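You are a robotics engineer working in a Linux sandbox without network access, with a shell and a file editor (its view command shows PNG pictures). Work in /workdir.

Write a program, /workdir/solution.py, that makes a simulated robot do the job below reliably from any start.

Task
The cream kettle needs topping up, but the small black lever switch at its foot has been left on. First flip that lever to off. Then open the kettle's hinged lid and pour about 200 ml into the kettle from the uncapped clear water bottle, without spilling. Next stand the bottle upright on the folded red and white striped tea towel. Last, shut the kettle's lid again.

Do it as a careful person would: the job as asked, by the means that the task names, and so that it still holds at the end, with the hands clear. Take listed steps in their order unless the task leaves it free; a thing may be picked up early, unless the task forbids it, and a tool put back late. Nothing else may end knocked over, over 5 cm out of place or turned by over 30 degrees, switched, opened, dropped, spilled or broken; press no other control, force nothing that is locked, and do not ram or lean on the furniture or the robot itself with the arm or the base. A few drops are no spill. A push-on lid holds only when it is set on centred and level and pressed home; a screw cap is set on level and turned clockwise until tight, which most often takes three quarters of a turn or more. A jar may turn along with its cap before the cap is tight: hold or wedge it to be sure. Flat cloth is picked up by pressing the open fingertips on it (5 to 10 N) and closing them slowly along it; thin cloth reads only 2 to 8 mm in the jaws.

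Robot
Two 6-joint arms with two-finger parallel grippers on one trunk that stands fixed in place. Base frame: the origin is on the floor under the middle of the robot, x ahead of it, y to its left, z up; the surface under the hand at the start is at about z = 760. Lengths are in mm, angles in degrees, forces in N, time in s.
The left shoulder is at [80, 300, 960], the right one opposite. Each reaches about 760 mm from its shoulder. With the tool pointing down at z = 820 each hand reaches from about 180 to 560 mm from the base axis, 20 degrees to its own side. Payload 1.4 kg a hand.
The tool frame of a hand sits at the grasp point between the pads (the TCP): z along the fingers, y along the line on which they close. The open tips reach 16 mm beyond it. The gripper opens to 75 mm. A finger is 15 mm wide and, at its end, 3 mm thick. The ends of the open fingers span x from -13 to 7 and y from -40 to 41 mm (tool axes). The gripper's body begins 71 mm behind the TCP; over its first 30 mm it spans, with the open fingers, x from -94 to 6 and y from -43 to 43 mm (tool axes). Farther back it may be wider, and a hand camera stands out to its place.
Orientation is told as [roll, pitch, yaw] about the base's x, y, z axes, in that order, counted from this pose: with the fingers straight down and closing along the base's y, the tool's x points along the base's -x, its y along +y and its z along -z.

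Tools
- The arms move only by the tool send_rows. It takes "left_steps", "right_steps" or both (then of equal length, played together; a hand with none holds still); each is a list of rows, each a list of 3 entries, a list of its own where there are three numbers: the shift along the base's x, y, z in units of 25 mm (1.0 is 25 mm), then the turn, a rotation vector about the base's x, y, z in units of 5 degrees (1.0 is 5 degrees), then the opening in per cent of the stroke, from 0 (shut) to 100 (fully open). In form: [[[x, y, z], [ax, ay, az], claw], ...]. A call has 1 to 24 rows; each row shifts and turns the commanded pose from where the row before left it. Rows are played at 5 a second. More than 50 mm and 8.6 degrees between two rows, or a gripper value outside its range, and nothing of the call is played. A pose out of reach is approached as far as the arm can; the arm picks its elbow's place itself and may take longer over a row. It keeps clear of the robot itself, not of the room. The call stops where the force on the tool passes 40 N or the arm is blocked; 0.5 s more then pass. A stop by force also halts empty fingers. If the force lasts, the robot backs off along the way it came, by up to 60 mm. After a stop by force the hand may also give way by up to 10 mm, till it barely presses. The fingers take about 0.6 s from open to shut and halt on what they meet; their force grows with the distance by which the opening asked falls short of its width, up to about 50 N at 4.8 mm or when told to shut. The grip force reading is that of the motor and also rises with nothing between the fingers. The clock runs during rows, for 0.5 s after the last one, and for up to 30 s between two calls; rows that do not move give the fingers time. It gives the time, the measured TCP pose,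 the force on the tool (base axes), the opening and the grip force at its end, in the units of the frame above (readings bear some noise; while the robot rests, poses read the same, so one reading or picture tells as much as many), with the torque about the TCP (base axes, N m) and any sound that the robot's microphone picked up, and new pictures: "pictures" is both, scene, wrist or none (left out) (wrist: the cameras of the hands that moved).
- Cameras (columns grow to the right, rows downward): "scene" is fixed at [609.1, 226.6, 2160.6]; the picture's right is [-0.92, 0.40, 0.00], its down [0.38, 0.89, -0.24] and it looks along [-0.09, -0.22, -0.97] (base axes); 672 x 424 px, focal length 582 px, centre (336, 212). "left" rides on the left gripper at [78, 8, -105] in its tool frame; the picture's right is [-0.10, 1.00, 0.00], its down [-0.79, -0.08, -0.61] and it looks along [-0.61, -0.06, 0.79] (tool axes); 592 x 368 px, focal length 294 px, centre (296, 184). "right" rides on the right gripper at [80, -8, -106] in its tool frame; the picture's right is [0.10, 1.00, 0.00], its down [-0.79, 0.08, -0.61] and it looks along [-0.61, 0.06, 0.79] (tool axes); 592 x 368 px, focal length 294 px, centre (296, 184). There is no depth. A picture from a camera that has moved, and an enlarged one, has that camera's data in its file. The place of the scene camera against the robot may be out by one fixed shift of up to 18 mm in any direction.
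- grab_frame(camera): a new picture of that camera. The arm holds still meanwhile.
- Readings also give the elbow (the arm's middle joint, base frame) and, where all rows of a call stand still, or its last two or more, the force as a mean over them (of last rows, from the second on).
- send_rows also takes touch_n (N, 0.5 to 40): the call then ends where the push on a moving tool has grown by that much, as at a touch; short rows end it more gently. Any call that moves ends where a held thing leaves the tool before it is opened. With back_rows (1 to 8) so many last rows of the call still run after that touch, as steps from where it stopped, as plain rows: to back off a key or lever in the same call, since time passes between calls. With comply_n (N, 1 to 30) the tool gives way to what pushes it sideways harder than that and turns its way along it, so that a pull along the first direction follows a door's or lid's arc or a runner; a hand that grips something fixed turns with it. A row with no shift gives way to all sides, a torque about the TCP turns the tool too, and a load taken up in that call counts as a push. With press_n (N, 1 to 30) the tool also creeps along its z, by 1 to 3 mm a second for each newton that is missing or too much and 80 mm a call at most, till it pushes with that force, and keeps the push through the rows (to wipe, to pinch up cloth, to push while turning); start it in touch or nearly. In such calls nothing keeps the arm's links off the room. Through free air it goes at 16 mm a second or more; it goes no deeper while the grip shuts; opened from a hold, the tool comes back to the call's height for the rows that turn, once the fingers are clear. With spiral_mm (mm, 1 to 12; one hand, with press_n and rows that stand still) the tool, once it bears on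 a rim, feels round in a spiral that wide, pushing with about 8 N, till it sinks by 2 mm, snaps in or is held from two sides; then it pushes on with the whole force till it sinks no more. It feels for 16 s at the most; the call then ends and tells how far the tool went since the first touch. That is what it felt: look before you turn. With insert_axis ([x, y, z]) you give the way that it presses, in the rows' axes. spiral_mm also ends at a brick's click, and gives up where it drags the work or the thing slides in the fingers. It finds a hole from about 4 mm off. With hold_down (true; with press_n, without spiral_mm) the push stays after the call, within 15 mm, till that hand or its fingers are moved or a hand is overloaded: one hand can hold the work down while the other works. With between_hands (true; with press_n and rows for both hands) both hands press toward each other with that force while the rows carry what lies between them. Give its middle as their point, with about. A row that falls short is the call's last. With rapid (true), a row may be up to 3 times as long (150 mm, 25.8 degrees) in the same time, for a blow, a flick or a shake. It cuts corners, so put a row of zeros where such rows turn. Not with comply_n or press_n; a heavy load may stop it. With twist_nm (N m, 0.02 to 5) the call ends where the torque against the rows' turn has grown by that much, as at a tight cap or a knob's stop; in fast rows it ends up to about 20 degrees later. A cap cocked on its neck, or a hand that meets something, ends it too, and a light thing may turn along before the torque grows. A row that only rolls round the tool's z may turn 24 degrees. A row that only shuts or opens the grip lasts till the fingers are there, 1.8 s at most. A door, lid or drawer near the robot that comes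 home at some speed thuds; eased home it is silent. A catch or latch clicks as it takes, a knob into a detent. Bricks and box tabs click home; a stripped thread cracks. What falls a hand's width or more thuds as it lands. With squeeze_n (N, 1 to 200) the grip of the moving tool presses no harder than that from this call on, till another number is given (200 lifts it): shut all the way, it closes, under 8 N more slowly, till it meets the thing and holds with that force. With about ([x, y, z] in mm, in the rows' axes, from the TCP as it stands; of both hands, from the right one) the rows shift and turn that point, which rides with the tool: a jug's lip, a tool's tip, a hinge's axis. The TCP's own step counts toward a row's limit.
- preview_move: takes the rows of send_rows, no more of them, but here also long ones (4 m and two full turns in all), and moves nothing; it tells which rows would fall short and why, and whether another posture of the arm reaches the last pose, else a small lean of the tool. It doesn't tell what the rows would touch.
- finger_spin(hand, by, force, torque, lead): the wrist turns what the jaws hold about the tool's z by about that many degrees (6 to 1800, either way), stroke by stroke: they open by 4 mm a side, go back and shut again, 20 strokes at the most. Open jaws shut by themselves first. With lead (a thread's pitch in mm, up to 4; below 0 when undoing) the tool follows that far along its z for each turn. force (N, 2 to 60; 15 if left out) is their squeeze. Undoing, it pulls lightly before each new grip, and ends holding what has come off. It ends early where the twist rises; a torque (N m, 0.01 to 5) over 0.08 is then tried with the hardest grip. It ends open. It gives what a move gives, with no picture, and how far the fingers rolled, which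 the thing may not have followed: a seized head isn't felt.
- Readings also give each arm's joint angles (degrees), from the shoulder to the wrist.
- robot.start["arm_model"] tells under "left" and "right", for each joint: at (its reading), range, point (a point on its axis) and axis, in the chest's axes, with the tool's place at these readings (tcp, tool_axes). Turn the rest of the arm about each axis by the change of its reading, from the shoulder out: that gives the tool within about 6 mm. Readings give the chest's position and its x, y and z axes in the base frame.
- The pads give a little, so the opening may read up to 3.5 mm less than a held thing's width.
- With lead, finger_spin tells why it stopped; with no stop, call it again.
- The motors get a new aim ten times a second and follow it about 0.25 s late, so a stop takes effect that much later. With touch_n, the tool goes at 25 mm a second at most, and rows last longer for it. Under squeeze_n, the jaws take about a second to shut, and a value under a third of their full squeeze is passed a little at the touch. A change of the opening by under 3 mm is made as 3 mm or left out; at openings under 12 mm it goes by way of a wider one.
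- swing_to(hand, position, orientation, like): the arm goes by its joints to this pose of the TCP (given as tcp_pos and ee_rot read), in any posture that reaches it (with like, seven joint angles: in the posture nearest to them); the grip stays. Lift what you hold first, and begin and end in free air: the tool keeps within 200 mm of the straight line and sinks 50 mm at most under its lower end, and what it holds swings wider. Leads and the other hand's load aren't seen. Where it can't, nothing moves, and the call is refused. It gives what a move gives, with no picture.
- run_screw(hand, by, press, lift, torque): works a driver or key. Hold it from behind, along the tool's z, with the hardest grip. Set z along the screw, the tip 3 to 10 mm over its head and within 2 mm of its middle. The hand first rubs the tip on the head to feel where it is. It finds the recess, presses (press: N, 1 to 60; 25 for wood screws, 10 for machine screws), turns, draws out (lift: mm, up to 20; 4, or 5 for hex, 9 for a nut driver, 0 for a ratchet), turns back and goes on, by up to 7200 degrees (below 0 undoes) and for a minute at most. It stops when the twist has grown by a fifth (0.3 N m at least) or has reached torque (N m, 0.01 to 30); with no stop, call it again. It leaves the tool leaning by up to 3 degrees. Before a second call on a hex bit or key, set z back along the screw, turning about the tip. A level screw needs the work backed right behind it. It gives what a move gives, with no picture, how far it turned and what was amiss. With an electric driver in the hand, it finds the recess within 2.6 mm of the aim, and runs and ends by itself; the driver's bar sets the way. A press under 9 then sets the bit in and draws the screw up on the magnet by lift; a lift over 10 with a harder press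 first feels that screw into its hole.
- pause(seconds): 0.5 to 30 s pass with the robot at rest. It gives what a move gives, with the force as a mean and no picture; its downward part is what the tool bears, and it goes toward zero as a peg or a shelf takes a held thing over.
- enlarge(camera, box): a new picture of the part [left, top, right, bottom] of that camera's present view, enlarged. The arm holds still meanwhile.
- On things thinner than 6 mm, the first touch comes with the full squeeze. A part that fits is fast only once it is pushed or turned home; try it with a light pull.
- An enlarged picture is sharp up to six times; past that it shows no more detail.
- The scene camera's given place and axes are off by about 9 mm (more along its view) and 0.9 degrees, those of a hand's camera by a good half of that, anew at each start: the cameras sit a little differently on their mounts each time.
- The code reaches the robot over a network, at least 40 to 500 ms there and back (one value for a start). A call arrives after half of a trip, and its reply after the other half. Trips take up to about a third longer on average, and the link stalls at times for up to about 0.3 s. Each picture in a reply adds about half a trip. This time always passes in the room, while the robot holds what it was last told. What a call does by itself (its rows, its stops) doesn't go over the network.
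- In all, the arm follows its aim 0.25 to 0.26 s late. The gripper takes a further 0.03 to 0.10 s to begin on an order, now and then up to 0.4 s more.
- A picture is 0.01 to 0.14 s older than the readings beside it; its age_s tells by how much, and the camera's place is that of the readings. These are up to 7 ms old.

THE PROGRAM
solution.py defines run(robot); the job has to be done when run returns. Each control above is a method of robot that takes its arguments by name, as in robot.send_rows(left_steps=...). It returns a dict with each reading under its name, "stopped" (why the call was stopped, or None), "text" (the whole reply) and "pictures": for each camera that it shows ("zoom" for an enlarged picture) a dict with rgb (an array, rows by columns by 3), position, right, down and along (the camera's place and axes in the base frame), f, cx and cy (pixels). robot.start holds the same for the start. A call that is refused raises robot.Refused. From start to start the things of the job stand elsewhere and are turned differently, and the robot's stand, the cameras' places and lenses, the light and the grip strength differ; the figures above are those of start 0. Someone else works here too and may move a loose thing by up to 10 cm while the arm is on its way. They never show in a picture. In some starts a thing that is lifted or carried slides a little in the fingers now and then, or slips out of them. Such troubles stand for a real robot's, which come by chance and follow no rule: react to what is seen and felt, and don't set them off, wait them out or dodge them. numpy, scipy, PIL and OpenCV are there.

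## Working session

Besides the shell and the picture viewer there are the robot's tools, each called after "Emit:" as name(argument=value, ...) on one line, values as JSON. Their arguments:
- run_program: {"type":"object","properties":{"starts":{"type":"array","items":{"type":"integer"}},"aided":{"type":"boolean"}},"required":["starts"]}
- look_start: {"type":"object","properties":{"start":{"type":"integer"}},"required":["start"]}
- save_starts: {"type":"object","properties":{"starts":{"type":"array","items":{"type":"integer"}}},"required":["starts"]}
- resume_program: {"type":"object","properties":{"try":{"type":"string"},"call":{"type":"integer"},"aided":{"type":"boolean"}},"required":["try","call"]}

Start 0 reads:
t: 0.0
left_tcp_pos: [396.9, 299.2, 885.2]
left_ee_rot: [0.3, -0.1, -0.7]
left_ft_force: [0.0, 0.4, 0.2]
left_wrist_torque: [-0.03, -0.02, -0.01]
left_finger_gap: 74.9
left_finger_force: 0.0
left_joint angles: [0.3, 26.6, 0.0, 93.4, 59.9, 90.3, -0.3]
left_elbow: [198.0, 299.0, 1196.0]
right_tcp_pos: [396.2, -297.6, 883.9]
right_ee_rot: [0.4, 0.2, 0.5]
right_ft_force: [-0.1, 1.3, 0.2]
right_wrist_torque: [0.0, -0.06, 0.0]
right_finger_gap: 74.9
right_finger_force: 0.0
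right_joint angles: [0.3, 26.8, 0.0, 93.4, 59.9, 89.6, -0.3]
right_elbow: [199.0, -298.9, 1196.0]
chest position: [0.2, -0.1, 959.8]
chest axes: [[1.0, 0.0, 0.0], [0.0, 1.0, 0.0], [0.0, 0.0, 1.0]]
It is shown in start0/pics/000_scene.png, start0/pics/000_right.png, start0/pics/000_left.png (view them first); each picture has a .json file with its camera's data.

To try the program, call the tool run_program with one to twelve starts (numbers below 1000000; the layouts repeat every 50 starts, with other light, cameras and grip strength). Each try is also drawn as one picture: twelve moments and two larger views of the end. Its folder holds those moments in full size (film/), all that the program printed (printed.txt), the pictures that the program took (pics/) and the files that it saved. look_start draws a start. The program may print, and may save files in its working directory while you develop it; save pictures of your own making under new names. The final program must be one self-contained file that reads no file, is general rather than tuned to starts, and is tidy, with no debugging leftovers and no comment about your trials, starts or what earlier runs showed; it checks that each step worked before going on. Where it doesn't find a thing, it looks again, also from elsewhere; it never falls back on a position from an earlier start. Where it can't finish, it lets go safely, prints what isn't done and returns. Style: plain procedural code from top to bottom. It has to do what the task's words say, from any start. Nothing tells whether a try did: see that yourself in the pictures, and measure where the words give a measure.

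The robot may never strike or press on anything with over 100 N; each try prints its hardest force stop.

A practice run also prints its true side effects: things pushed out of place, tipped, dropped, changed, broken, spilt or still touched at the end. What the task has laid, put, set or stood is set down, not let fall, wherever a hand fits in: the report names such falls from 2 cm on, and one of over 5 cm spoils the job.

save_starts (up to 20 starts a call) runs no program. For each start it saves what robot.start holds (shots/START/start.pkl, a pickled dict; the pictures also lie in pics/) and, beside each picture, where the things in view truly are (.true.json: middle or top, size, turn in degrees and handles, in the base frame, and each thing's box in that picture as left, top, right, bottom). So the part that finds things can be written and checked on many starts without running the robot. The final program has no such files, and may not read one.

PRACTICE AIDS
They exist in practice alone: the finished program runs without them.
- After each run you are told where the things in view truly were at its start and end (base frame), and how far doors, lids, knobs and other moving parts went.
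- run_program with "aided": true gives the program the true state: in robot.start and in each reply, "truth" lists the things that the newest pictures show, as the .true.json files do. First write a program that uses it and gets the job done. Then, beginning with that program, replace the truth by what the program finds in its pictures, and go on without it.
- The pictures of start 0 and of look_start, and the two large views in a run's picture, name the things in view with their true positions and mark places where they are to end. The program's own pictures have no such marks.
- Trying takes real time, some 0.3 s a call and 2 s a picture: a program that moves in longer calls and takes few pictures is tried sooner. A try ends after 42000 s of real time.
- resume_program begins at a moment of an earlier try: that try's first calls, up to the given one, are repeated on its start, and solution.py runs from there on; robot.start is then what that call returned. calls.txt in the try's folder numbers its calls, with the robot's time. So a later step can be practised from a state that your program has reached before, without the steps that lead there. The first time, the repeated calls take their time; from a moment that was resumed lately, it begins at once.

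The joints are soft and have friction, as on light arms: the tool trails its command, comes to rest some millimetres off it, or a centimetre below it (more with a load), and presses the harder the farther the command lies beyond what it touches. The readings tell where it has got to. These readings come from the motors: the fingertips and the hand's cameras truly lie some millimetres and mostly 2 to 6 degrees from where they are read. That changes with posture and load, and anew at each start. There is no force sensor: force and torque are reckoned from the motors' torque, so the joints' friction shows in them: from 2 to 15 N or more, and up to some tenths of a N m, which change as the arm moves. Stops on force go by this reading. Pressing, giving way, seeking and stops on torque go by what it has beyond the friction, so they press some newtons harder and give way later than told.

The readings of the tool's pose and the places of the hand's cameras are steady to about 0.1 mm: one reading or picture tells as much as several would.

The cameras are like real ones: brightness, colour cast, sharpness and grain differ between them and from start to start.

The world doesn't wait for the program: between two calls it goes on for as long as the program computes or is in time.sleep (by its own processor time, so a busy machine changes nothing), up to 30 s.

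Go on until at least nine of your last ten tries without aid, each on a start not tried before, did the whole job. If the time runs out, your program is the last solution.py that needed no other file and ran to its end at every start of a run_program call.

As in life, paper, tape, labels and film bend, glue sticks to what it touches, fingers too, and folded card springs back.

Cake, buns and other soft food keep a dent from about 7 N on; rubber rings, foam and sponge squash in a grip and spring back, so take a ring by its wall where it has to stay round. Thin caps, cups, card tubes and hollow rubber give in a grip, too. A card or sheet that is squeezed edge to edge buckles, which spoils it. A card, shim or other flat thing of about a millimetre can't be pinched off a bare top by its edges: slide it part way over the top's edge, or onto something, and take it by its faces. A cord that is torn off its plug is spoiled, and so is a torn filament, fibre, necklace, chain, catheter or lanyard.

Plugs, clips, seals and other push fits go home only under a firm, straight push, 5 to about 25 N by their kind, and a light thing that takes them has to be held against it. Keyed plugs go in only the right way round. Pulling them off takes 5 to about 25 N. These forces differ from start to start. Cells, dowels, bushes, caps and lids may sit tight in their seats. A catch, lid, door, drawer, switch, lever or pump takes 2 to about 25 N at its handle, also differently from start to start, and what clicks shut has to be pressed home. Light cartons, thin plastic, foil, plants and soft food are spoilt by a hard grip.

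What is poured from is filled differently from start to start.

```bash
cd /workdir; ls -laR . | head -50; cat start0/pics/*.json; nproc; free -g; python3 -c "import cv2, scipy, numpy; print(cv2.__version__, scipy.__version__, numpy.__version__)"; pip list 2>/dev/null
```

```text
.:
total 16
drwxr-xr-x  4 agent agent 4096 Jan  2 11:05 .
drwxr-xr-x 22 root  root  4096 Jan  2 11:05 ..
drwxr-xr-x  2 agent agent 4096 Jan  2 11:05 pics
drwxr-xr-x  3 agent agent 4096 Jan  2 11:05 start0

./pics:
total 8
drwxr-xr-x 2 agent agent 4096 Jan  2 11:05 .
drwxr-xr-x 4 agent agent 4096 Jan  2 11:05 ..

./start0:
total 12
drwxr-xr-x 3 agent agent 4096 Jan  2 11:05 .
drwxr-xr-x 4 agent agent 4096 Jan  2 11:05 ..
drwxr-xr-x 2 agent agent 4096 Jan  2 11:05 pics

./start0/pics:
total 1172
drwxr-xr-x 2 agent agent   4096 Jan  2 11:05 .
drwxr-xr-x 3 agent agent   4096 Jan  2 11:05 ..
-rw-r--r-- 1 agent agent    195 Jan  1  1970 000_left.json
-rw-r--r-- 1 agent agent 314809 Jan  1  1970 000_left.png
-rw-r--r-- 1 agent agent    194 Jan  1  1970 000_right.json
-rw-r--r-- 1 agent agent 347277 Jan  1  1970 000_right.png
-rw-r--r-- 1 agent agent    194 Jan  1  1970 000_scene.json
-rw-r--r-- 1 agent agent 512043 Jan  1  1970 000_scene.png
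{"position": [319.7, 307.0, 989.2], "right": [0.1081, 0.9941, 0.0042], "down": [0.7843, -0.088, 0.6141], "along": [0.6108, -0.0632, -0.7893], "f": 294.2, "cx": 296.0, "cy": 184.0, "age_s": 0.108}{"position": [316.7, -307.4, 990.3], "right": [-0.1068, 0.9943, 0.0053], "down": [0.7875, 0.0814, 0.611], "along": [0.607, 0.0695, -0.7916], "f": 294.2, "cx": 296.0, "cy": 184.0, "age_s": 0.135}{"position": [609.1, 226.6, 2160.6], "right": [-0.9185, 0.3954, 0.0], "down": [0.3838, 0.8917, -0.24], "along": [-0.0949, -0.2205, -0.9708], "f": 582.5, "cx": 336.0, "cy": 212.0, "age_s": 0.132}2
               total        used        free      shared  buff/cache   available
Mem:               3           0           3           0           0           3
Swap:              0           0           0
4.12.0 1.16.1 2.3.5
```

View /workdir/start0/pics/000_scene.png

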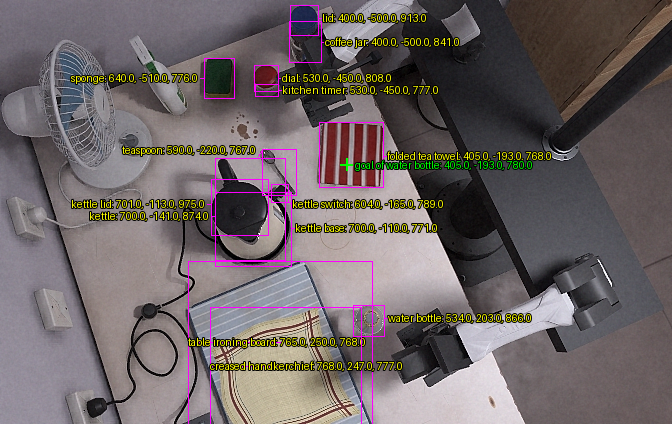

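View /workdir/start0/pics/000_right.png

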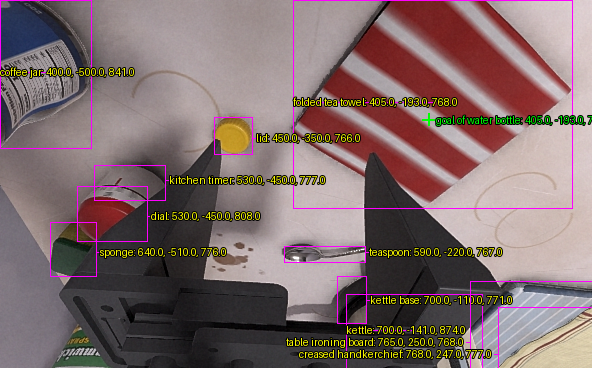

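View /workdir/start0/pics/000_left.png

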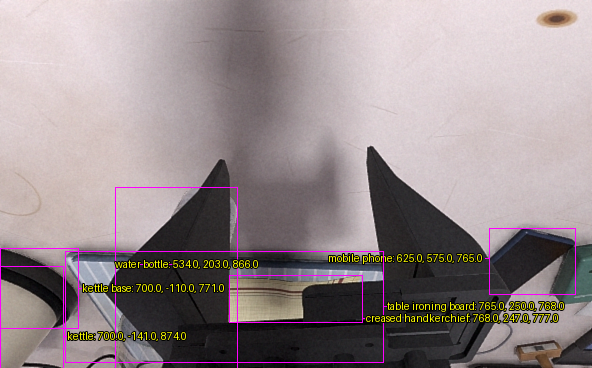

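Emit:
save_starts(starts=[0,1,2,3,4,5,6,7,8,9,10,11,12,13,14,15,16,17,18,19])

```text
shots/0: start.pkl, pics/000_scene.true.json, pics/000_right.true.json, pics/000_left.true.json
shots/1: start.pkl, pics/000_scene.true.json, pics/000_right.true.json, pics/000_left.true.json
shots/2: start.pkl, pics/000_scene.true.json, pics/000_right.true.json, pics/000_left.true.json
shots/3: start.pkl, pics/000_scene.true.json, pics/000_right.true.json, pics/000_left.true.json
shots/4: start.pkl, pics/000_scene.true.json, pics/000_right.true.json, pics/000_left.true.json
shots/5: start.pkl, pics/000_scene.true.json, pics/000_right.true.json, pics/000_left.true.json
shots/6: start.pkl, pics/000_scene.true.json, pics/000_right.true.json, pics/000_left.true.json
shots/7: start.pkl, pics/000_scene.true.json, pics/000_right.true.json, pics/000_left.true.json
shots/8: start.pkl, pics/000_scene.true.json, pics/000_right.true.json, pics/000_left.true.json
shots/9: start.pkl, pics/000_scene.true.json, pics/000_right.true.json, pics/000_left.true.json
shots/10: start.pkl, pics/000_scene.true.json, pics/000_right.true.json, pics/000_left.true.json
shots/11: start.pkl, pics/000_scene.true.json, pics/000_right.true.json, pics/000_left.true.json
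shots/12: start.pkl, pics/000_scene.true.json, pics/000_right.true.json, pics/000_left.true.json
shots/13: start.pkl, pics/000_scene.true.json, pics/000_right.true.json, pics/000_left.true.json
shots/14: start.pkl, pics/000_scene.true.json, pics/000_right.true.json, pics/000_left.true.json
shots/15: start.pkl, pics/000_scene.true.json, pics/000_right.true.json, pics/000_left.true.json
shots/16: start.pkl, pics/000_scene.true.json, pics/000_right.true.json, pics/000_left.true.json
shots/17: start.pkl, pics/000_scene.true.json, pics/000_right.true.json, pics/000_left.true.json
shots/18: start.pkl, pics/000_scene.true.json, pics/000_right.true.json, pics/000_left.true.json
shots/19: start.pkl, pics/000_scene.true.json, pics/000_right.true.json, pics/000_left.true.json
```

Emit:
look_start(start=1)

```text
t: 0.0
left_tcp_pos: [396.8, 303.0, 884.7]
left_ee_rot: [0.4, 0.0, 0.0]
left_ft_force: [0.3, 1.4, 0.7]
left_wrist_torque: [-0.01, 0.0, 0.01]
left_finger_gap: 75.1
left_finger_force: 0.0
left_joint angles: [-0.3, 26.7, 0.0, 93.3, 59.9, 90.4, -0.3]
left_elbow: [198.8, 301.0, 1196.1]
right_tcp_pos: [393.4, -297.8, 884.2]
right_ee_rot: [0.4, 0.9, 0.5]
right_ft_force: [-0.6, 0.2, -0.9]
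right_wrist_torque: [-0.01, -0.03, 0.01]
right_finger_gap: 75.1
right_finger_force: 0.1
right_joint angles: [0.2, 26.9, 0.0, 93.5, 60.6, 89.6, -0.2]
right_elbow: [199.1, -299.1, 1195.8]
chest position: [-0.0, -0.0, 960.0]
chest axes: [[1.0, 0.0, 0.0], [0.0, 1.0, 0.0], [0.0, 0.0, 1.0]]
pictures: runs/002_start1/pics/000_scene.png, runs/002_start1/pics/000_right.png, runs/002_start1/pics/000_left.png
```

Emit:
save_starts(starts=[20,21,22,23,24,25,26,27,28,29,30,31,32,33,34,35,36,37,38,39])

```text
shots/20: start.pkl, pics/000_scene.true.json, pics/000_right.true.json, pics/000_left.true.json
shots/21: start.pkl, pics/000_scene.true.json, pics/000_right.true.json, pics/000_left.true.json
shots/22: start.pkl, pics/000_scene.true.json, pics/000_right.true.json, pics/000_left.true.json
shots/23: start.pkl, pics/000_scene.true.json, pics/000_right.true.json, pics/000_left.true.json
shots/24: start.pkl, pics/000_scene.true.json, pics/000_right.true.json, pics/000_left.true.json
shots/25: start.pkl, pics/000_scene.true.json, pics/000_right.true.json, pics/000_left.true.json
shots/26: start.pkl, pics/000_scene.true.json, pics/000_right.true.json, pics/000_left.true.json
shots/27: start.pkl, pics/000_scene.true.json, pics/000_right.true.json, pics/000_left.true.json
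shots/28: start.pkl, pics/000_scene.true.json, pics/000_right.true.json, pics/000_left.true.json
shots/29: start.pkl, pics/000_scene.true.json, pics/000_right.true.json, pics/000_left.true.json
shots/30: start.pkl, pics/000_scene.true.json, pics/000_right.true.json, pics/000_left.true.json
shots/31: start.pkl, pics/000_scene.true.json, pics/000_right.true.json, pics/000_left.true.json
shots/32: start.pkl, pics/000_scene.true.json, pics/000_right.true.json, pics/000_left.true.json
shots/33: start.pkl, pics/000_scene.true.json, pics/000_right.true.json, pics/000_left.true.json
shots/34: start.pkl, pics/000_scene.true.json, pics/000_right.true.json, pics/000_left.true.json
shots/35: start.pkl, pics/000_scene.true.json, pics/000_right.true.json, pics/000_left.true.json
shots/36: start.pkl, pics/000_scene.true.json, pics/000_right.true.json, pics/000_left.true.json
shots/37: start.pkl, pics/000_scene.true.json, pics/000_right.true.json, pics/000_left.true.json
shots/38: start.pkl, pics/000_scene.true.json, pics/000_right.true.json, pics/000_left.true.json
shots/39: start.pkl, pics/000_scene.true.json, pics/000_right.true.json, pics/000_left.true.json
```

```bash
cd /workdir; ls -R shots/0; cat shots/0/pics/000_scene.true.json; python3 -c "
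import pickle
d=pickle.load(open('shots/0/start.pkl','rb'))
for k,v in d.items():
    if k=='pictures':
        for c,p in v.items(): print(c,{a:(b.shape if a=='rgb' else b) for a,b in p.items()})
    else: print(k,v)
"
```

```text
shots/0:
pics
start.pkl

shots/0/pics:
000_left.json
000_left.png
000_left.true.json
000_right.json
000_right.png
000_right.true.json
000_scene.json
000_scene.png
000_scene.true.json
{"time_s": 0.0, "things": [{"name": "kettle switch", "centre": [604.0, -165.0, 789.0], "handles": [[599.0, -168.0, 791.0]], "moves": "turns", "axis": [0.5, -0.87, 0.0], "pivot": [637.0, -146.0, 798.0], "now": 14.0, "shut_open": [0.0, 14.0], "box": [271, 184, 288, 202]}, {"name": "kettle lid", "centre": [701.0, -113.0, 975.0], "handles": [[700.0, -97.0, 998.0]], "moves": "turns", "axis": [1.0, 0.0, 0.0], "pivot": [700.0, -172.0, 975.0], "now": -0.0, "shut_open": [0.0, 82.0], "box": [211, 179, 268, 235]}, {"name": "water bottle", "centre": [534.0, 203.0, 866.0], "size": [64.0, 64.0, 213.0], "yaw": 98.0, "tilt": 0, "foot_top_z": [760.0, 973.0], "box": [353, 305, 384, 336]}, {"name": "kettle", "centre": [700.0, -141.0, 874.0], "size": [219.0, 156.0, 196.0], "yaw": -90.0, "tilt": 0, "foot_top_z": [776.0, 972.0], "handles": [[700.0, -235.0, 889.0]], "box": [215, 158, 285, 260]}, {"name": "folded tea towel", "centre": [405.0, -193.0, 768.0], "size": [158.0, 164.0, 17.0], "yaw": -27.0, "tilt": 0, "foot_top_z": [759.0, 777.0], "box": [319, 122, 383, 187]}, {"name": "lid", "centre": [450.0, -350.0, 766.0], "size": [32.0, 32.0, 13.0], "yaw": -90.0, "tilt": 0, "foot_top_z": [760.0, 773.0]}, {"name": "lid", "centre": [400.0, -500.0, 913.0], "size": [66.0, 65.0, 26.0], "yaw": -90.0, "tilt": 0, "foot_top_z": [900.0, 926.0], "box": [290, 5, 318, 35]}, {"name": "coffee jar", "centre":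 [400.0, -500.0, 841.0], "size": [80.0, 80.0, 163.0], "yaw": -90.0, "tilt": 0, "foot_top_z": [760.0, 923.0], "box": [289, 21, 321, 62]}, {"name": "dial", "centre": [530.0, -450.0, 808.0], "moves": "turns", "axis": [0.0, 0.0, -1.0], "pivot": [530.0, -450.0, 799.0], "now": 0.0, "shut_open": [0.0, 355.0], "box": [254, 65, 278, 91]}, {"name": "kitchen timer", "centre": [530.0, -450.0, 777.0], "size": [62.0, 62.0, 34.0], "yaw": -90.0, "tilt": 0, "foot_top_z": [760.0, 794.0], "box": [255, 84, 278, 96]}, {"name": "teaspoon", "centre": [590.0, -220.0, 767.0], "size": [140.0, 29.0, 14.0], "yaw": -78.0, "tilt": 0, "foot_top_z": [760.0, 774.0], "handles": [[586.0, -201.0, 767.0]], "box": [262, 149, 296, 195]}, {"name": "sponge", "centre": [640.0, -510.0, 776.0], "corners": [[686.0, -481.0, 763.0], [631.0, -457.0, 763.0], [594.0, -539.0, 789.0], [649.0, -563.0, 763.0]], "top_z": 792.0, "box": [204, 58, 234, 98]}, {"name": "kettle base", "centre": [700.0, -110.0, 771.0], "size": [179.0, 179.0, 23.0], "yaw": -90.0, "tilt": 0, "foot_top_z": [760.0, 783.0], "box": [215, 192, 291, 266]}, {"name": "mobile phone", "centre": [625.0, 575.0, 765.0], "size": [71.0, 9.0, 146.0], "yaw": 76.0, "tilt": 90, "foot_top_z": [760.0, 769.0]}, {"name": "table ironing board", "centre": [765.0, 250.0, 768.0], "size": [480.0, 300.0, 16.0], "yaw": -90.0, "tilt": 0, "foot_top_z": [760.0, 776.0], "box": [188, 261, 372, 424]}, {"name": "creased handkerchief", "centre": [768.0, 247.0, 777.0], "corners": [[893.0, 120.0, 777.0], [891.0, 379.0, 781.0], [626.0, 385.0, 778.0], [628.0, 126.0, 780.0]], "top_z": 781.0, "own_corners": [[626.0, 385.0, 778.0], [628.0, 126.0, 780.0], [893.0, 120.0, 777.0], [891.0, 379.0, 781.0]], "lies_open": 1.0, "box": [210, 307, 361, 424]}]}stopped None
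text t: 0.0
left_tcp_pos: [396.9, 299.2, 885.2]
left_ee_rot: [0.3, -0.1, -0.7]
left_ft_force: [0.0, 0.4, 0.2]
left_wrist_torque: [-0.03, -0.02, -0.01]
left_finger_gap: 74.9
left_finger_force: 0.0
left_joint angles: [0.3, 26.6, 0.0, 93.4, 59.9, 90.3, -0.3]
left_elbow: [198.0, 299.0, 1196.0]
right_tcp_pos: [396.2, -297.6, 883.9]
right_ee_rot: [0.4, 0.2, 0.5]
right_ft_force: [-0.1, 1.3, 0.2]
right_wrist_torque: [0.0, -0.06, 0.0]
right_finger_gap: 74.9
right_finger_force: 0.0
right_joint angles: [0.3, 26.8, 0.0, 93.4, 59.9, 89.6, -0.3]
right_elbow: [199.0, -298.9, 1196.0]
chest position: [0.2, -0.1, 959.8]
chest axes: [[1.0, 0.0, 0.0], [0.0, 1.0, 0.0], [0.0, 0.0, 1.0]]
t 0.0
left_tcp_pos [396.9, 299.2, 885.2]
left_ee_rot [0.3, -0.1, -0.7]
left_ft_force [0.0, 0.4, 0.2]
left_wrist_torque [-0.03, -0.02, -0.01]
left_finger_gap 74.9
left_finger_force 0.0
left_joint angles [0.3, 26.6, 0.0, 93.4, 59.9, 90.3, -0.3]
left_elbow [198.0, 299.0, 1196.0]
right_tcp_pos [396.2, -297.6, 883.9]
right_ee_rot [0.4, 0.2, 0.5]
right_ft_force [-0.1, 1.3, 0.2]
right_wrist_torque [0.0, -0.06, 0.0]
right_finger_gap 74.9
right_finger_force 0.0
right_joint angles [0.3, 26.8, 0.0, 93.4, 59.9, 89.6, -0.3]
right_elbow [199.0, -298.9, 1196.0]
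chest position [0.2, -0.1, 959.8]
chest axes [[1.0, 0.0, 0.0], [0.0, 1.0, 0.0], [0.0, 0.0, 1.0]]
scene {'position': array([ 609.1,  226.6, 2160.6]), 'right': array([-0.9185,  0.3954,  0.    ]), 'down': array([ 0.3838,  0.8917, -0.24  ]), 'along': array([-0.0949, -0.2205, -0.9708]), 'f': 582.5, 'cx': 336.0, 'cy': 212.0, 'age_s': 0.132, 'rgb': (424, 672, 3)}
right {'position': array([ 316.7, -307.4,  990.3]), 'right': array([-0.1068,  0.9943,  0.0053]), 'down': array([0.7875, 0.0814, 0.611 ]), 'along': array([ 0.607 ,  0.0695, -0.7916]), 'f': 294.2, 'cx': 296.0, 'cy': 184.0, 'age_s': 0.135, 'rgb': (368, 592, 3)}
left {'position': array([319.7, 307. , 989.2]), 'right': array([0.1081, 0.9941, 0.0042]), 'down': array([ 0.7843, -0.088 ,  0.6141]), 'along': array([ 0.6108, -0.0632, -0.7893]), 'f': 294.2, 'cx': 296.0, 'cy': 184.0, 'age_s': 0.108, 'rgb': (368, 592, 3)}
arm_model {'left': {'at': [0.32, 26.62, 0.0, 93.39, 59.85, 90.29, -0.34], 'range': [[-148.0, 173.0], [-88.0, 118.0], [0.0, 0.0], [2.0, 175.0], [-88.0, 88.0], [2.0, 178.0], [-118.0, 118.0]], 'point': [[60.0, 300.0, -40.9], [80.0, 299.9, 0.0], [80.0, 299.9, 0.0], [198.3, 299.2, 236.0], [440.5, 297.8, 165.4], [480.1, 297.6, 91.5], [440.7, 298.0, 56.1]], 'axis': [[0.0, 0.0, -1.0], [0.0056, 1.0, 0.0], [0.0, 0.0, 0.0], [0.0056, 1.0, 0.0], [0.0056, 1.0, 0.0], [1.0, -0.0056, 0.0023], [-0.0023, -0.0051, 1.0]], 'slides': [False, False, False, False, False, False, False], 'tcp': [397.0, 299.2, -75.0], 'tool_axes': [[-0.9999, 0.0115, -0.0023], [0.0115, 0.9999, 0.0051], [0.0023, 0.0051, -1.0]]}, 'right': {'at': [0.25, 26.79, 0.0, 93.42, 59.94, 89.62, -0.26], 'range': [[-148.0, 173.0], [-88.0, 118.0], [0.0, 0.0], [2.0, 175.0], [-88.0, 88.0], [2.0, 178.0], [-118.0, 118.0]], 'point': [[60.0, -300.0, -40.9], [80.0, -299.9, 0.0], [80.0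, -299.9, 0.0], [199.0, -299.4, 235.7], [440.9, -298.3, 164.2], [480.2, -298.2, 90.1], [440.6, -298.1, 54.9]], 'axis': [[0.0, 0.0, 1.0], [-0.0044, 1.0, 0.0], [0.0, 0.0, 0.0], [-0.0044, 1.0, 0.0], [-0.0044, 1.0, 0.0], [-1.0, -0.0044, 0.0027], [-0.0028, 0.0066, -1.0]], 'slides': [False, False, False, False, False, False, False], 'tcp': [396.3, -297.6, -76.0], 'tool_axes': [[-1.0, -0.0089, 0.0027], [-0.0089, 0.9999, 0.0066], [-0.0028, 0.0066, -1.0]]}}
```

```bash
cd /workdir; mkdir -p dev; cat > dev/ov.py <<'E'
import json,pickle,numpy as np
from PIL import Image, ImageDraw
for s in range(40):
    T={}
    for c in ['left','right','scene']:
        for t in json.load(open(f'shots/{s}/pics/000_{c}.true.json'))['things']:
            T[t['name']]=t
    k=T.get('kettle');l=T.get('kettle lid');sw=T.get('kettle switch');b=T.get('water bottle');tw=T.get('folded tea towel');kb=T.get('kettle base')
    print(s,'K',kb and kb['centre'],k['yaw'],k['size'],k['foot_top_z'],'lidH',l['handles'],l['shut_open'],'sw',sw and (sw['handles'],sw['now'],sw['shut_open']),'B',b['centre'],b['size'],'T',tw['centre'],tw['size'],tw['yaw'])
for g in range(5):
    im=Image.new('RGB',(672*2,424*4))
    for i in range(8):
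        s=g*8+i
        d=pickle.load(open(f'shots/{s}/start.pkl','rb'))
        p=Image.fromarray(d['pictures']['scene']['rgb']); ImageDraw.Draw(p).text((5,5),str(s),fill=(255,255,0))
        im.paste(p,(672*(i%2),424*(i//2)))
    im.save(f'dev/ov{g}.png')
E
python3 dev/ov.py
```

```text
0 K [700.0, -110.0, 771.0] -90.0 [219.0, 156.0, 196.0] [776.0, 972.0] lidH [[700.0, -97.0, 998.0]] [0.0, 82.0] sw ([[599.0, -168.0, 791.0]], 14.0, [0.0, 14.0]) B [534.0, 203.0, 866.0] [64.0, 64.0, 213.0] T [405.0, -193.0, 768.0] [158.0, 164.0, 17.0] -27.0
1 K [650.0, -110.0, 771.0] -90.0 [219.0, 156.0, 196.0] [776.0, 972.0] lidH [[650.0, -97.0, 998.0]] [0.0, 82.0] sw ([[549.0, -168.0, 791.0]], 14.0, [0.0, 14.0]) B [401.0, 95.0, 866.0] [64.0, 64.0, 213.0] T [386.0, -161.0, 768.0] [158.0, 164.0, 17.0] 0.0
2 K [650.0, -110.0, 771.0] -90.0 [219.0, 156.0, 196.0] [776.0, 972.0] lidH [[650.0, -97.0, 998.0]] [0.0, 82.0] sw ([[549.0, -168.0, 791.0]], 14.0, [0.0, 14.0]) B [426.0, 171.0, 866.0] [64.0, 64.0, 213.0] T [352.0, -23.0, 768.0] [158.0, 164.0, 17.0] 60.0
3 K [467.0, 453.0, 771.0] -45.0 [219.0, 156.0, 196.0] [776.0, 972.0] lidH [[458.0, 462.0, 998.0]] [0.0, 82.0] sw ([[436.0, 341.0, 791.0]], 14.0, [0.0, 14.0]) B [161.0, 554.0, 866.0] [64.0, 64.0, 213.0] T [234.0, 209.0, 768.0] [158.0, 164.0, 17.0] 51.0
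4 K None -90.0 [219.0, 156.0, 196.0] [776.0, 972.0] lidH [[650.0, 3.0, 998.0]] [0.0, 82.0] sw ([[549.0, -68.0, 791.0]], 14.0, [0.0, 14.0]) B [381.0, 254.0, 866.0] [64.0, 64.0, 213.0] T [355.0, -71.0, 768.0] [158.0, 164.0, 17.0] 116.0
5 K [650.0, -110.0, 771.0] -90.0 [219.0, 156.0, 196.0] [776.0, 972.0] lidH [[650.0, -97.0, 998.0]] [0.0, 82.0] sw ([[549.0, -168.0, 791.0]], 14.0, [0.0, 14.0]) B [504.0, 159.0, 866.0] [64.0, 64.0, 213.0] T [326.0, -114.0, 768.0] [158.0, 164.0, 17.0] 74.0
6 K [650.0, -60.0, 771.0] -90.0 [219.0, 156.0, 196.0] [776.0, 972.0] lidH [[650.0, -47.0, 998.0]] [0.0, 82.0] sw ([[549.0, -118.0, 791.0]], 14.0, [0.0, 14.0]) B [379.0, 222.0, 866.0] [64.0, 64.0, 213.0] T [353.0, -75.0, 768.0] [158.0, 164.0, 17.0] 160.0
7 K [700.0, -60.0, 771.0] -90.0 [219.0, 156.0, 196.0] [776.0, 972.0] lidH [[700.0, -47.0, 998.0]] [0.0, 82.0] sw ([[599.0, -118.0, 791.0]], 14.0, [0.0, 14.0]) B [422.0, 118.0, 866.0] [64.0, 64.0, 213.0] T [365.0, -66.0, 768.0] [158.0, 164.0, 17.0] 17.0
8 K [700.0, -60.0, 771.0] -90.0 [219.0, 156.0, 196.0] [776.0, 972.0] lidH [[700.0, -47.0, 998.0]] [0.0, 82.0] sw ([[599.0, -118.0, 791.0]], 14.0, [0.0, 14.0]) B [453.0, 167.0, 866.0] [64.0, 64.0, 213.0] T [418.0, -34.0, 768.0] [158.0, 164.0, 17.0] 23.0
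9 K [600.0, -110.0, 771.0] -90.0 [219.0, 156.0, 196.0] [776.0, 972.0] lidH [[600.0, -97.0, 998.0]] [0.0, 82.0] sw ([[499.0, -168.0, 791.0]], 14.0, [0.0, 14.0]) B [352.0, 111.0, 866.0] [64.0, 64.0, 213.0] T [323.0, -99.0, 768.0] [158.0, 164.0, 17.0] -78.0
10 K [650.0, -110.0, 771.0] -90.0 [219.0, 156.0, 196.0] [776.0, 972.0] lidH [[650.0, -97.0, 998.0]] [0.0, 82.0] sw ([[549.0, -168.0, 791.0]], 14.0, [0.0, 14.0]) B [349.0, 73.0, 866.0] [64.0, 64.0, 213.0] T [380.0, -121.0, 768.0] [158.0, 164.0, 17.0] -3.0
11 K [700.0, -60.0, 771.0] -90.0 [219.0, 156.0, 196.0] [776.0, 972.0] lidH [[700.0, -47.0, 998.0]] [0.0, 82.0] sw ([[599.0, -118.0, 791.0]], 14.0, [0.0, 14.0]) B [429.0, 187.0, 866.0] [64.0, 64.0, 213.0] T [404.0, -97.0, 768.0] [158.0, 164.0, 17.0] -162.0
12 K [650.0, -10.0, 771.0] -90.0 [219.0, 156.0, 196.0] [776.0, 972.0] lidH [[650.0, 3.0, 998.0]] [0.0, 82.0] sw ([[549.0, -68.0, 791.0]], 14.0, [0.0, 14.0]) B [500.0, 289.0, 866.0] [64.0, 64.0, 213.0] T [371.0, -29.0, 768.0] [158.0, 164.0, 17.0] 20.0
13 K [600.0, -110.0, 771.0] -90.0 [219.0, 156.0, 196.0] [776.0, 972.0] lidH [[600.0, -97.0, 998.0]] [0.0, 82.0] sw ([[499.0, -168.0, 791.0]], 14.0, [0.0, 14.0]) B [410.0, 216.0, 866.0] [64.0, 64.0, 213.0] T [310.0, -40.0, 768.0] [158.0, 164.0, 17.0] 10.0
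14 K None -90.0 [219.0, 156.0, 196.0] [776.0, 972.0] lidH [[650.0, -47.0, 998.0]] [0.0, 82.0] sw ([[549.0, -118.0, 791.0]], 14.0, [0.0, 14.0]) B [425.0, 92.0, 866.0] [64.0, 64.0, 213.0] T [336.0, -122.0, 768.0] [158.0, 164.0, 17.0] 65.0
15 K [600.0, -60.0, 771.0] -90.0 [219.0, 156.0, 196.0] [776.0, 972.0] lidH [[600.0, -47.0, 998.0]] [0.0, 82.0] sw ([[499.0, -118.0, 791.0]], 14.0, [0.0, 14.0]) B [417.0, 238.0, 866.0] [64.0, 64.0, 213.0] T [274.0, -114.0, 768.0] [158.0, 164.0, 17.0] 177.0
16 K [650.0, -10.0, 771.0] -90.0 [219.0, 156.0, 196.0] [776.0, 972.0] lidH [[650.0, 3.0, 998.0]] [0.0, 82.0] sw ([[549.0, -68.0, 791.0]], 14.0, [0.0, 14.0]) B [395.0, 207.0, 866.0] [64.0, 64.0, 213.0] T [379.0, -32.0, 768.0] [158.0, 164.0, 17.0] 24.0
17 K [643.0, 134.0, 771.0] -45.0 [219.0, 156.0, 196.0] [776.0, 972.0] lidH [[634.0, 143.0, 998.0]] [0.0, 82.0] sw ([[613.0, 22.0, 791.0]], 14.0, [0.0, 14.0]) B [284.0, 148.0, 866.0] [64.0, 64.0, 213.0] T [513.0, -127.0, 768.0] [158.0, 164.0, 17.0] -7.0
18 K None -90.0 [219.0, 156.0, 196.0] [776.0, 972.0] lidH [[650.0, -47.0, 998.0]] [0.0, 82.0] sw ([[549.0, -118.0, 791.0]], 14.0, [0.0, 14.0]) B [362.0, 99.0, 866.0] [64.0, 64.0, 213.0] T [337.0, -141.0, 768.0] [158.0, 164.0, 17.0] 121.0
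19 K [600.0, -60.0, 771.0] -90.0 [219.0, 156.0, 196.0] [776.0, 972.0] lidH [[600.0, -47.0, 998.0]] [0.0, 82.0] sw ([[499.0, -118.0, 791.0]], 14.0, [0.0, 14.0]) B [400.0, 181.0, 866.0] [64.0, 64.0, 213.0] T [298.0, -163.0, 768.0] [158.0, 164.0, 17.0] -176.0
20 K [700.0, -110.0, 771.0] -90.0 [219.0, 156.0, 196.0] [776.0, 972.0] lidH [[700.0, -97.0, 998.0]] [0.0, 82.0] sw ([[599.0, -168.0, 791.0]], 14.0, [0.0, 14.0]) B [541.0, 182.0, 866.0] [64.0, 64.0, 213.0] T [381.0, -154.0, 768.0] [158.0, 164.0, 17.0] -152.0
21 K [700.0, -60.0, 771.0] -90.0 [219.0, 156.0, 196.0] [776.0, 972.0] lidH [[700.0, -47.0, 998.0]] [0.0, 82.0] sw ([[599.0, -118.0, 791.0]], 14.0, [0.0, 14.0]) B [526.0, 251.0, 866.0] [64.0, 64.0, 213.0] T [413.0, -44.0, 768.0] [158.0, 164.0, 17.0] -24.0
22 K None -90.0 [219.0, 156.0, 196.0] [776.0, 972.0] lidH [[650.0, -47.0, 998.0]] [0.0, 82.0] sw ([[549.0, -118.0, 791.0]], 14.0, [0.0, 14.0]) B [360.0, 181.0, 866.0] [64.0, 64.0, 213.0] T [393.0, -7.0, 768.0] [158.0, 164.0, 17.0] 171.0
23 K [700.0, -60.0, 771.0] -90.0 [219.0, 156.0, 196.0] [776.0, 972.0] lidH [[700.0, -47.0, 998.0]] [0.0, 82.0] sw ([[599.0, -118.0, 791.0]], 14.0, [0.0, 14.0]) B [478.0, 167.0, 866.0] [64.0, 64.0, 213.0] T [368.0, 2.0, 768.0] [158.0, 164.0, 17.0] -154.0
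24 K None -90.0 [219.0, 156.0, 196.0] [776.0, 972.0] lidH [[650.0, 3.0, 998.0]] [0.0, 82.0] sw ([[549.0, -68.0, 791.0]], 14.0, [0.0, 14.0]) B [355.0, 248.0, 866.0] [64.0, 64.0, 213.0] T [379.0, -12.0, 768.0] [158.0, 164.0, 17.0] -65.0
25 K [600.0, -60.0, 771.0] -90.0 [219.0, 156.0, 196.0] [776.0, 972.0] lidH [[600.0, -47.0, 998.0]] [0.0, 82.0] sw ([[499.0, -118.0, 791.0]], 14.0, [0.0, 14.0]) B [450.0, 229.0, 866.0] [64.0, 64.0, 213.0] T [336.0, -104.0, 768.0] [158.0, 164.0, 17.0] 91.0
26 K [650.0, -110.0, 771.0] -90.0 [219.0, 156.0, 196.0] [776.0, 972.0] lidH [[650.0, -97.0, 998.0]] [0.0, 82.0] sw ([[549.0, -168.0, 791.0]], 14.0, [0.0, 14.0]) B [354.0, 46.0, 866.0] [64.0, 64.0, 213.0] T [371.0, -162.0, 768.0] [158.0, 164.0, 17.0] 66.0
27 K None -90.0 [219.0, 156.0, 196.0] [776.0, 972.0] lidH [[650.0, 3.0, 998.0]] [0.0, 82.0] sw ([[549.0, -68.0, 791.0]], 14.0, [0.0, 14.0]) B [342.0, 215.0, 866.0] [64.0, 64.0, 213.0] T [344.0, -23.0, 768.0] [158.0, 164.0, 17.0] 55.0
28 K [650.0, -110.0, 771.0] -90.0 [219.0, 156.0, 196.0] [776.0, 972.0] lidH [[650.0, -97.0, 998.0]] [0.0, 82.0] sw ([[549.0, -168.0, 791.0]], 14.0, [0.0, 14.0]) B [421.0, 159.0, 866.0] [64.0, 64.0, 213.0] T [360.0, -92.0, 768.0] [158.0, 164.0, 17.0] 28.0
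29 K [650.0, -60.0, 771.0] -90.0 [219.0, 156.0, 196.0] [776.0, 972.0] lidH [[650.0, -47.0, 998.0]] [0.0, 82.0] sw ([[549.0, -118.0, 791.0]], 14.0, [0.0, 14.0]) B [409.0, 198.0, 866.0] [64.0, 64.0, 213.0] T [377.0, -42.0, 768.0] [158.0, 164.0, 17.0] -88.0
30 K [700.0, -110.0, 771.0] -90.0 [219.0, 156.0, 196.0] [776.0, 972.0] lidH [[700.0, -97.0, 998.0]] [0.0, 82.0] sw ([[599.0, -168.0, 791.0]], 14.0, [0.0, 14.0]) B [541.0, 144.0, 866.0] [64.0, 64.0, 213.0] T [414.0, -161.0, 768.0] [158.0, 164.0, 17.0] 70.0
31 K None -90.0 [219.0, 156.0, 196.0] [776.0, 972.0] lidH [[650.0, 3.0, 998.0]] [0.0, 82.0] sw ([[549.0, -68.0, 791.0]], 14.0, [0.0, 14.0]) B [393.0, 130.0, 866.0] [64.0, 64.0, 213.0] T [356.0, -95.0, 768.0] [158.0, 164.0, 17.0] 117.0
32 K None -45.0 [219.0, 156.0, 196.0] [776.0, 972.0] lidH [[705.0, 73.0, 998.0]] [0.0, 82.0] sw ([[684.0, -48.0, 791.0]], 14.0, [0.0, 14.0]) B [329.0, 54.0, 866.0] [64.0, 64.0, 213.0] T [448.0, -115.0, 768.0] [158.0, 164.0, 17.0] 129.0
33 K [650.0, -10.0, 771.0] -90.0 [219.0, 156.0, 196.0] [776.0, 972.0] lidH [[650.0, 3.0, 998.0]] [0.0, 82.0] sw ([[549.0, -68.0, 791.0]], 14.0, [0.0, 14.0]) B [421.0, 238.0, 866.0] [64.0, 64.0, 213.0] T [344.0, -10.0, 768.0] [158.0, 164.0, 17.0] -155.0
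34 K [600.0, -60.0, 771.0] -90.0 [219.0, 156.0, 196.0] [776.0, 972.0] lidH [[600.0, -47.0, 998.0]] [0.0, 82.0] sw ([[499.0, -118.0, 791.0]], 14.0, [0.0, 14.0]) B [341.0, 224.0, 866.0] [64.0, 64.0, 213.0] T [279.0, -79.0, 768.0] [158.0, 164.0, 17.0] 110.0
35 K [700.0, -110.0, 771.0] -90.0 [219.0, 156.0, 196.0] [776.0, 972.0] lidH [[700.0, -97.0, 998.0]] [0.0, 82.0] sw ([[599.0, -168.0, 791.0]], 14.0, [0.0, 14.0]) B [525.0, 198.0, 866.0] [64.0, 64.0, 213.0] T [368.0, -31.0, 768.0] [158.0, 164.0, 17.0] 7.0
36 K [700.0, -110.0, 771.0] -90.0 [219.0, 156.0, 196.0] [776.0, 972.0] lidH [[700.0, -97.0, 998.0]] [0.0, 82.0] sw ([[599.0, -168.0, 791.0]], 14.0, [0.0, 14.0]) B [539.0, 119.0, 866.0] [64.0, 64.0, 213.0] T [369.0, -169.0, 768.0] [158.0, 164.0, 17.0] 6.0
37 K [600.0, -60.0, 771.0] -90.0 [219.0, 156.0, 196.0] [776.0, 972.0] lidH [[600.0, -47.0, 998.0]] [0.0, 82.0] sw ([[499.0, -118.0, 791.0]], 14.0, [0.0, 14.0]) B [297.0, 89.0, 866.0] [64.0, 64.0, 213.0] T [330.0, -128.0, 768.0] [158.0, 164.0, 17.0] 1.0
38 K [650.0, -60.0, 771.0] -90.0 [219.0, 156.0, 196.0] [776.0, 972.0] lidH [[650.0, -47.0, 998.0]] [0.0, 82.0] sw ([[549.0, -118.0, 791.0]], 14.0, [0.0, 14.0]) B [413.0, 151.0, 866.0] [64.0, 64.0, 213.0] T [357.0, -108.0, 768.0] [158.0, 164.0, 17.0] -41.0
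39 K [650.0, -110.0, 771.0] -90.0 [219.0, 156.0, 196.0] [776.0, 972.0] lidH [[650.0, -97.0, 998.0]] [0.0, 82.0] sw ([[549.0, -168.0, 791.0]], 14.0, [0.0, 14.0]) B [387.0, 62.0, 866.0] [64.0, 64.0, 213.0] T [336.0, -107.0, 768.0] [158.0, 164.0, 17.0] 66.0
```

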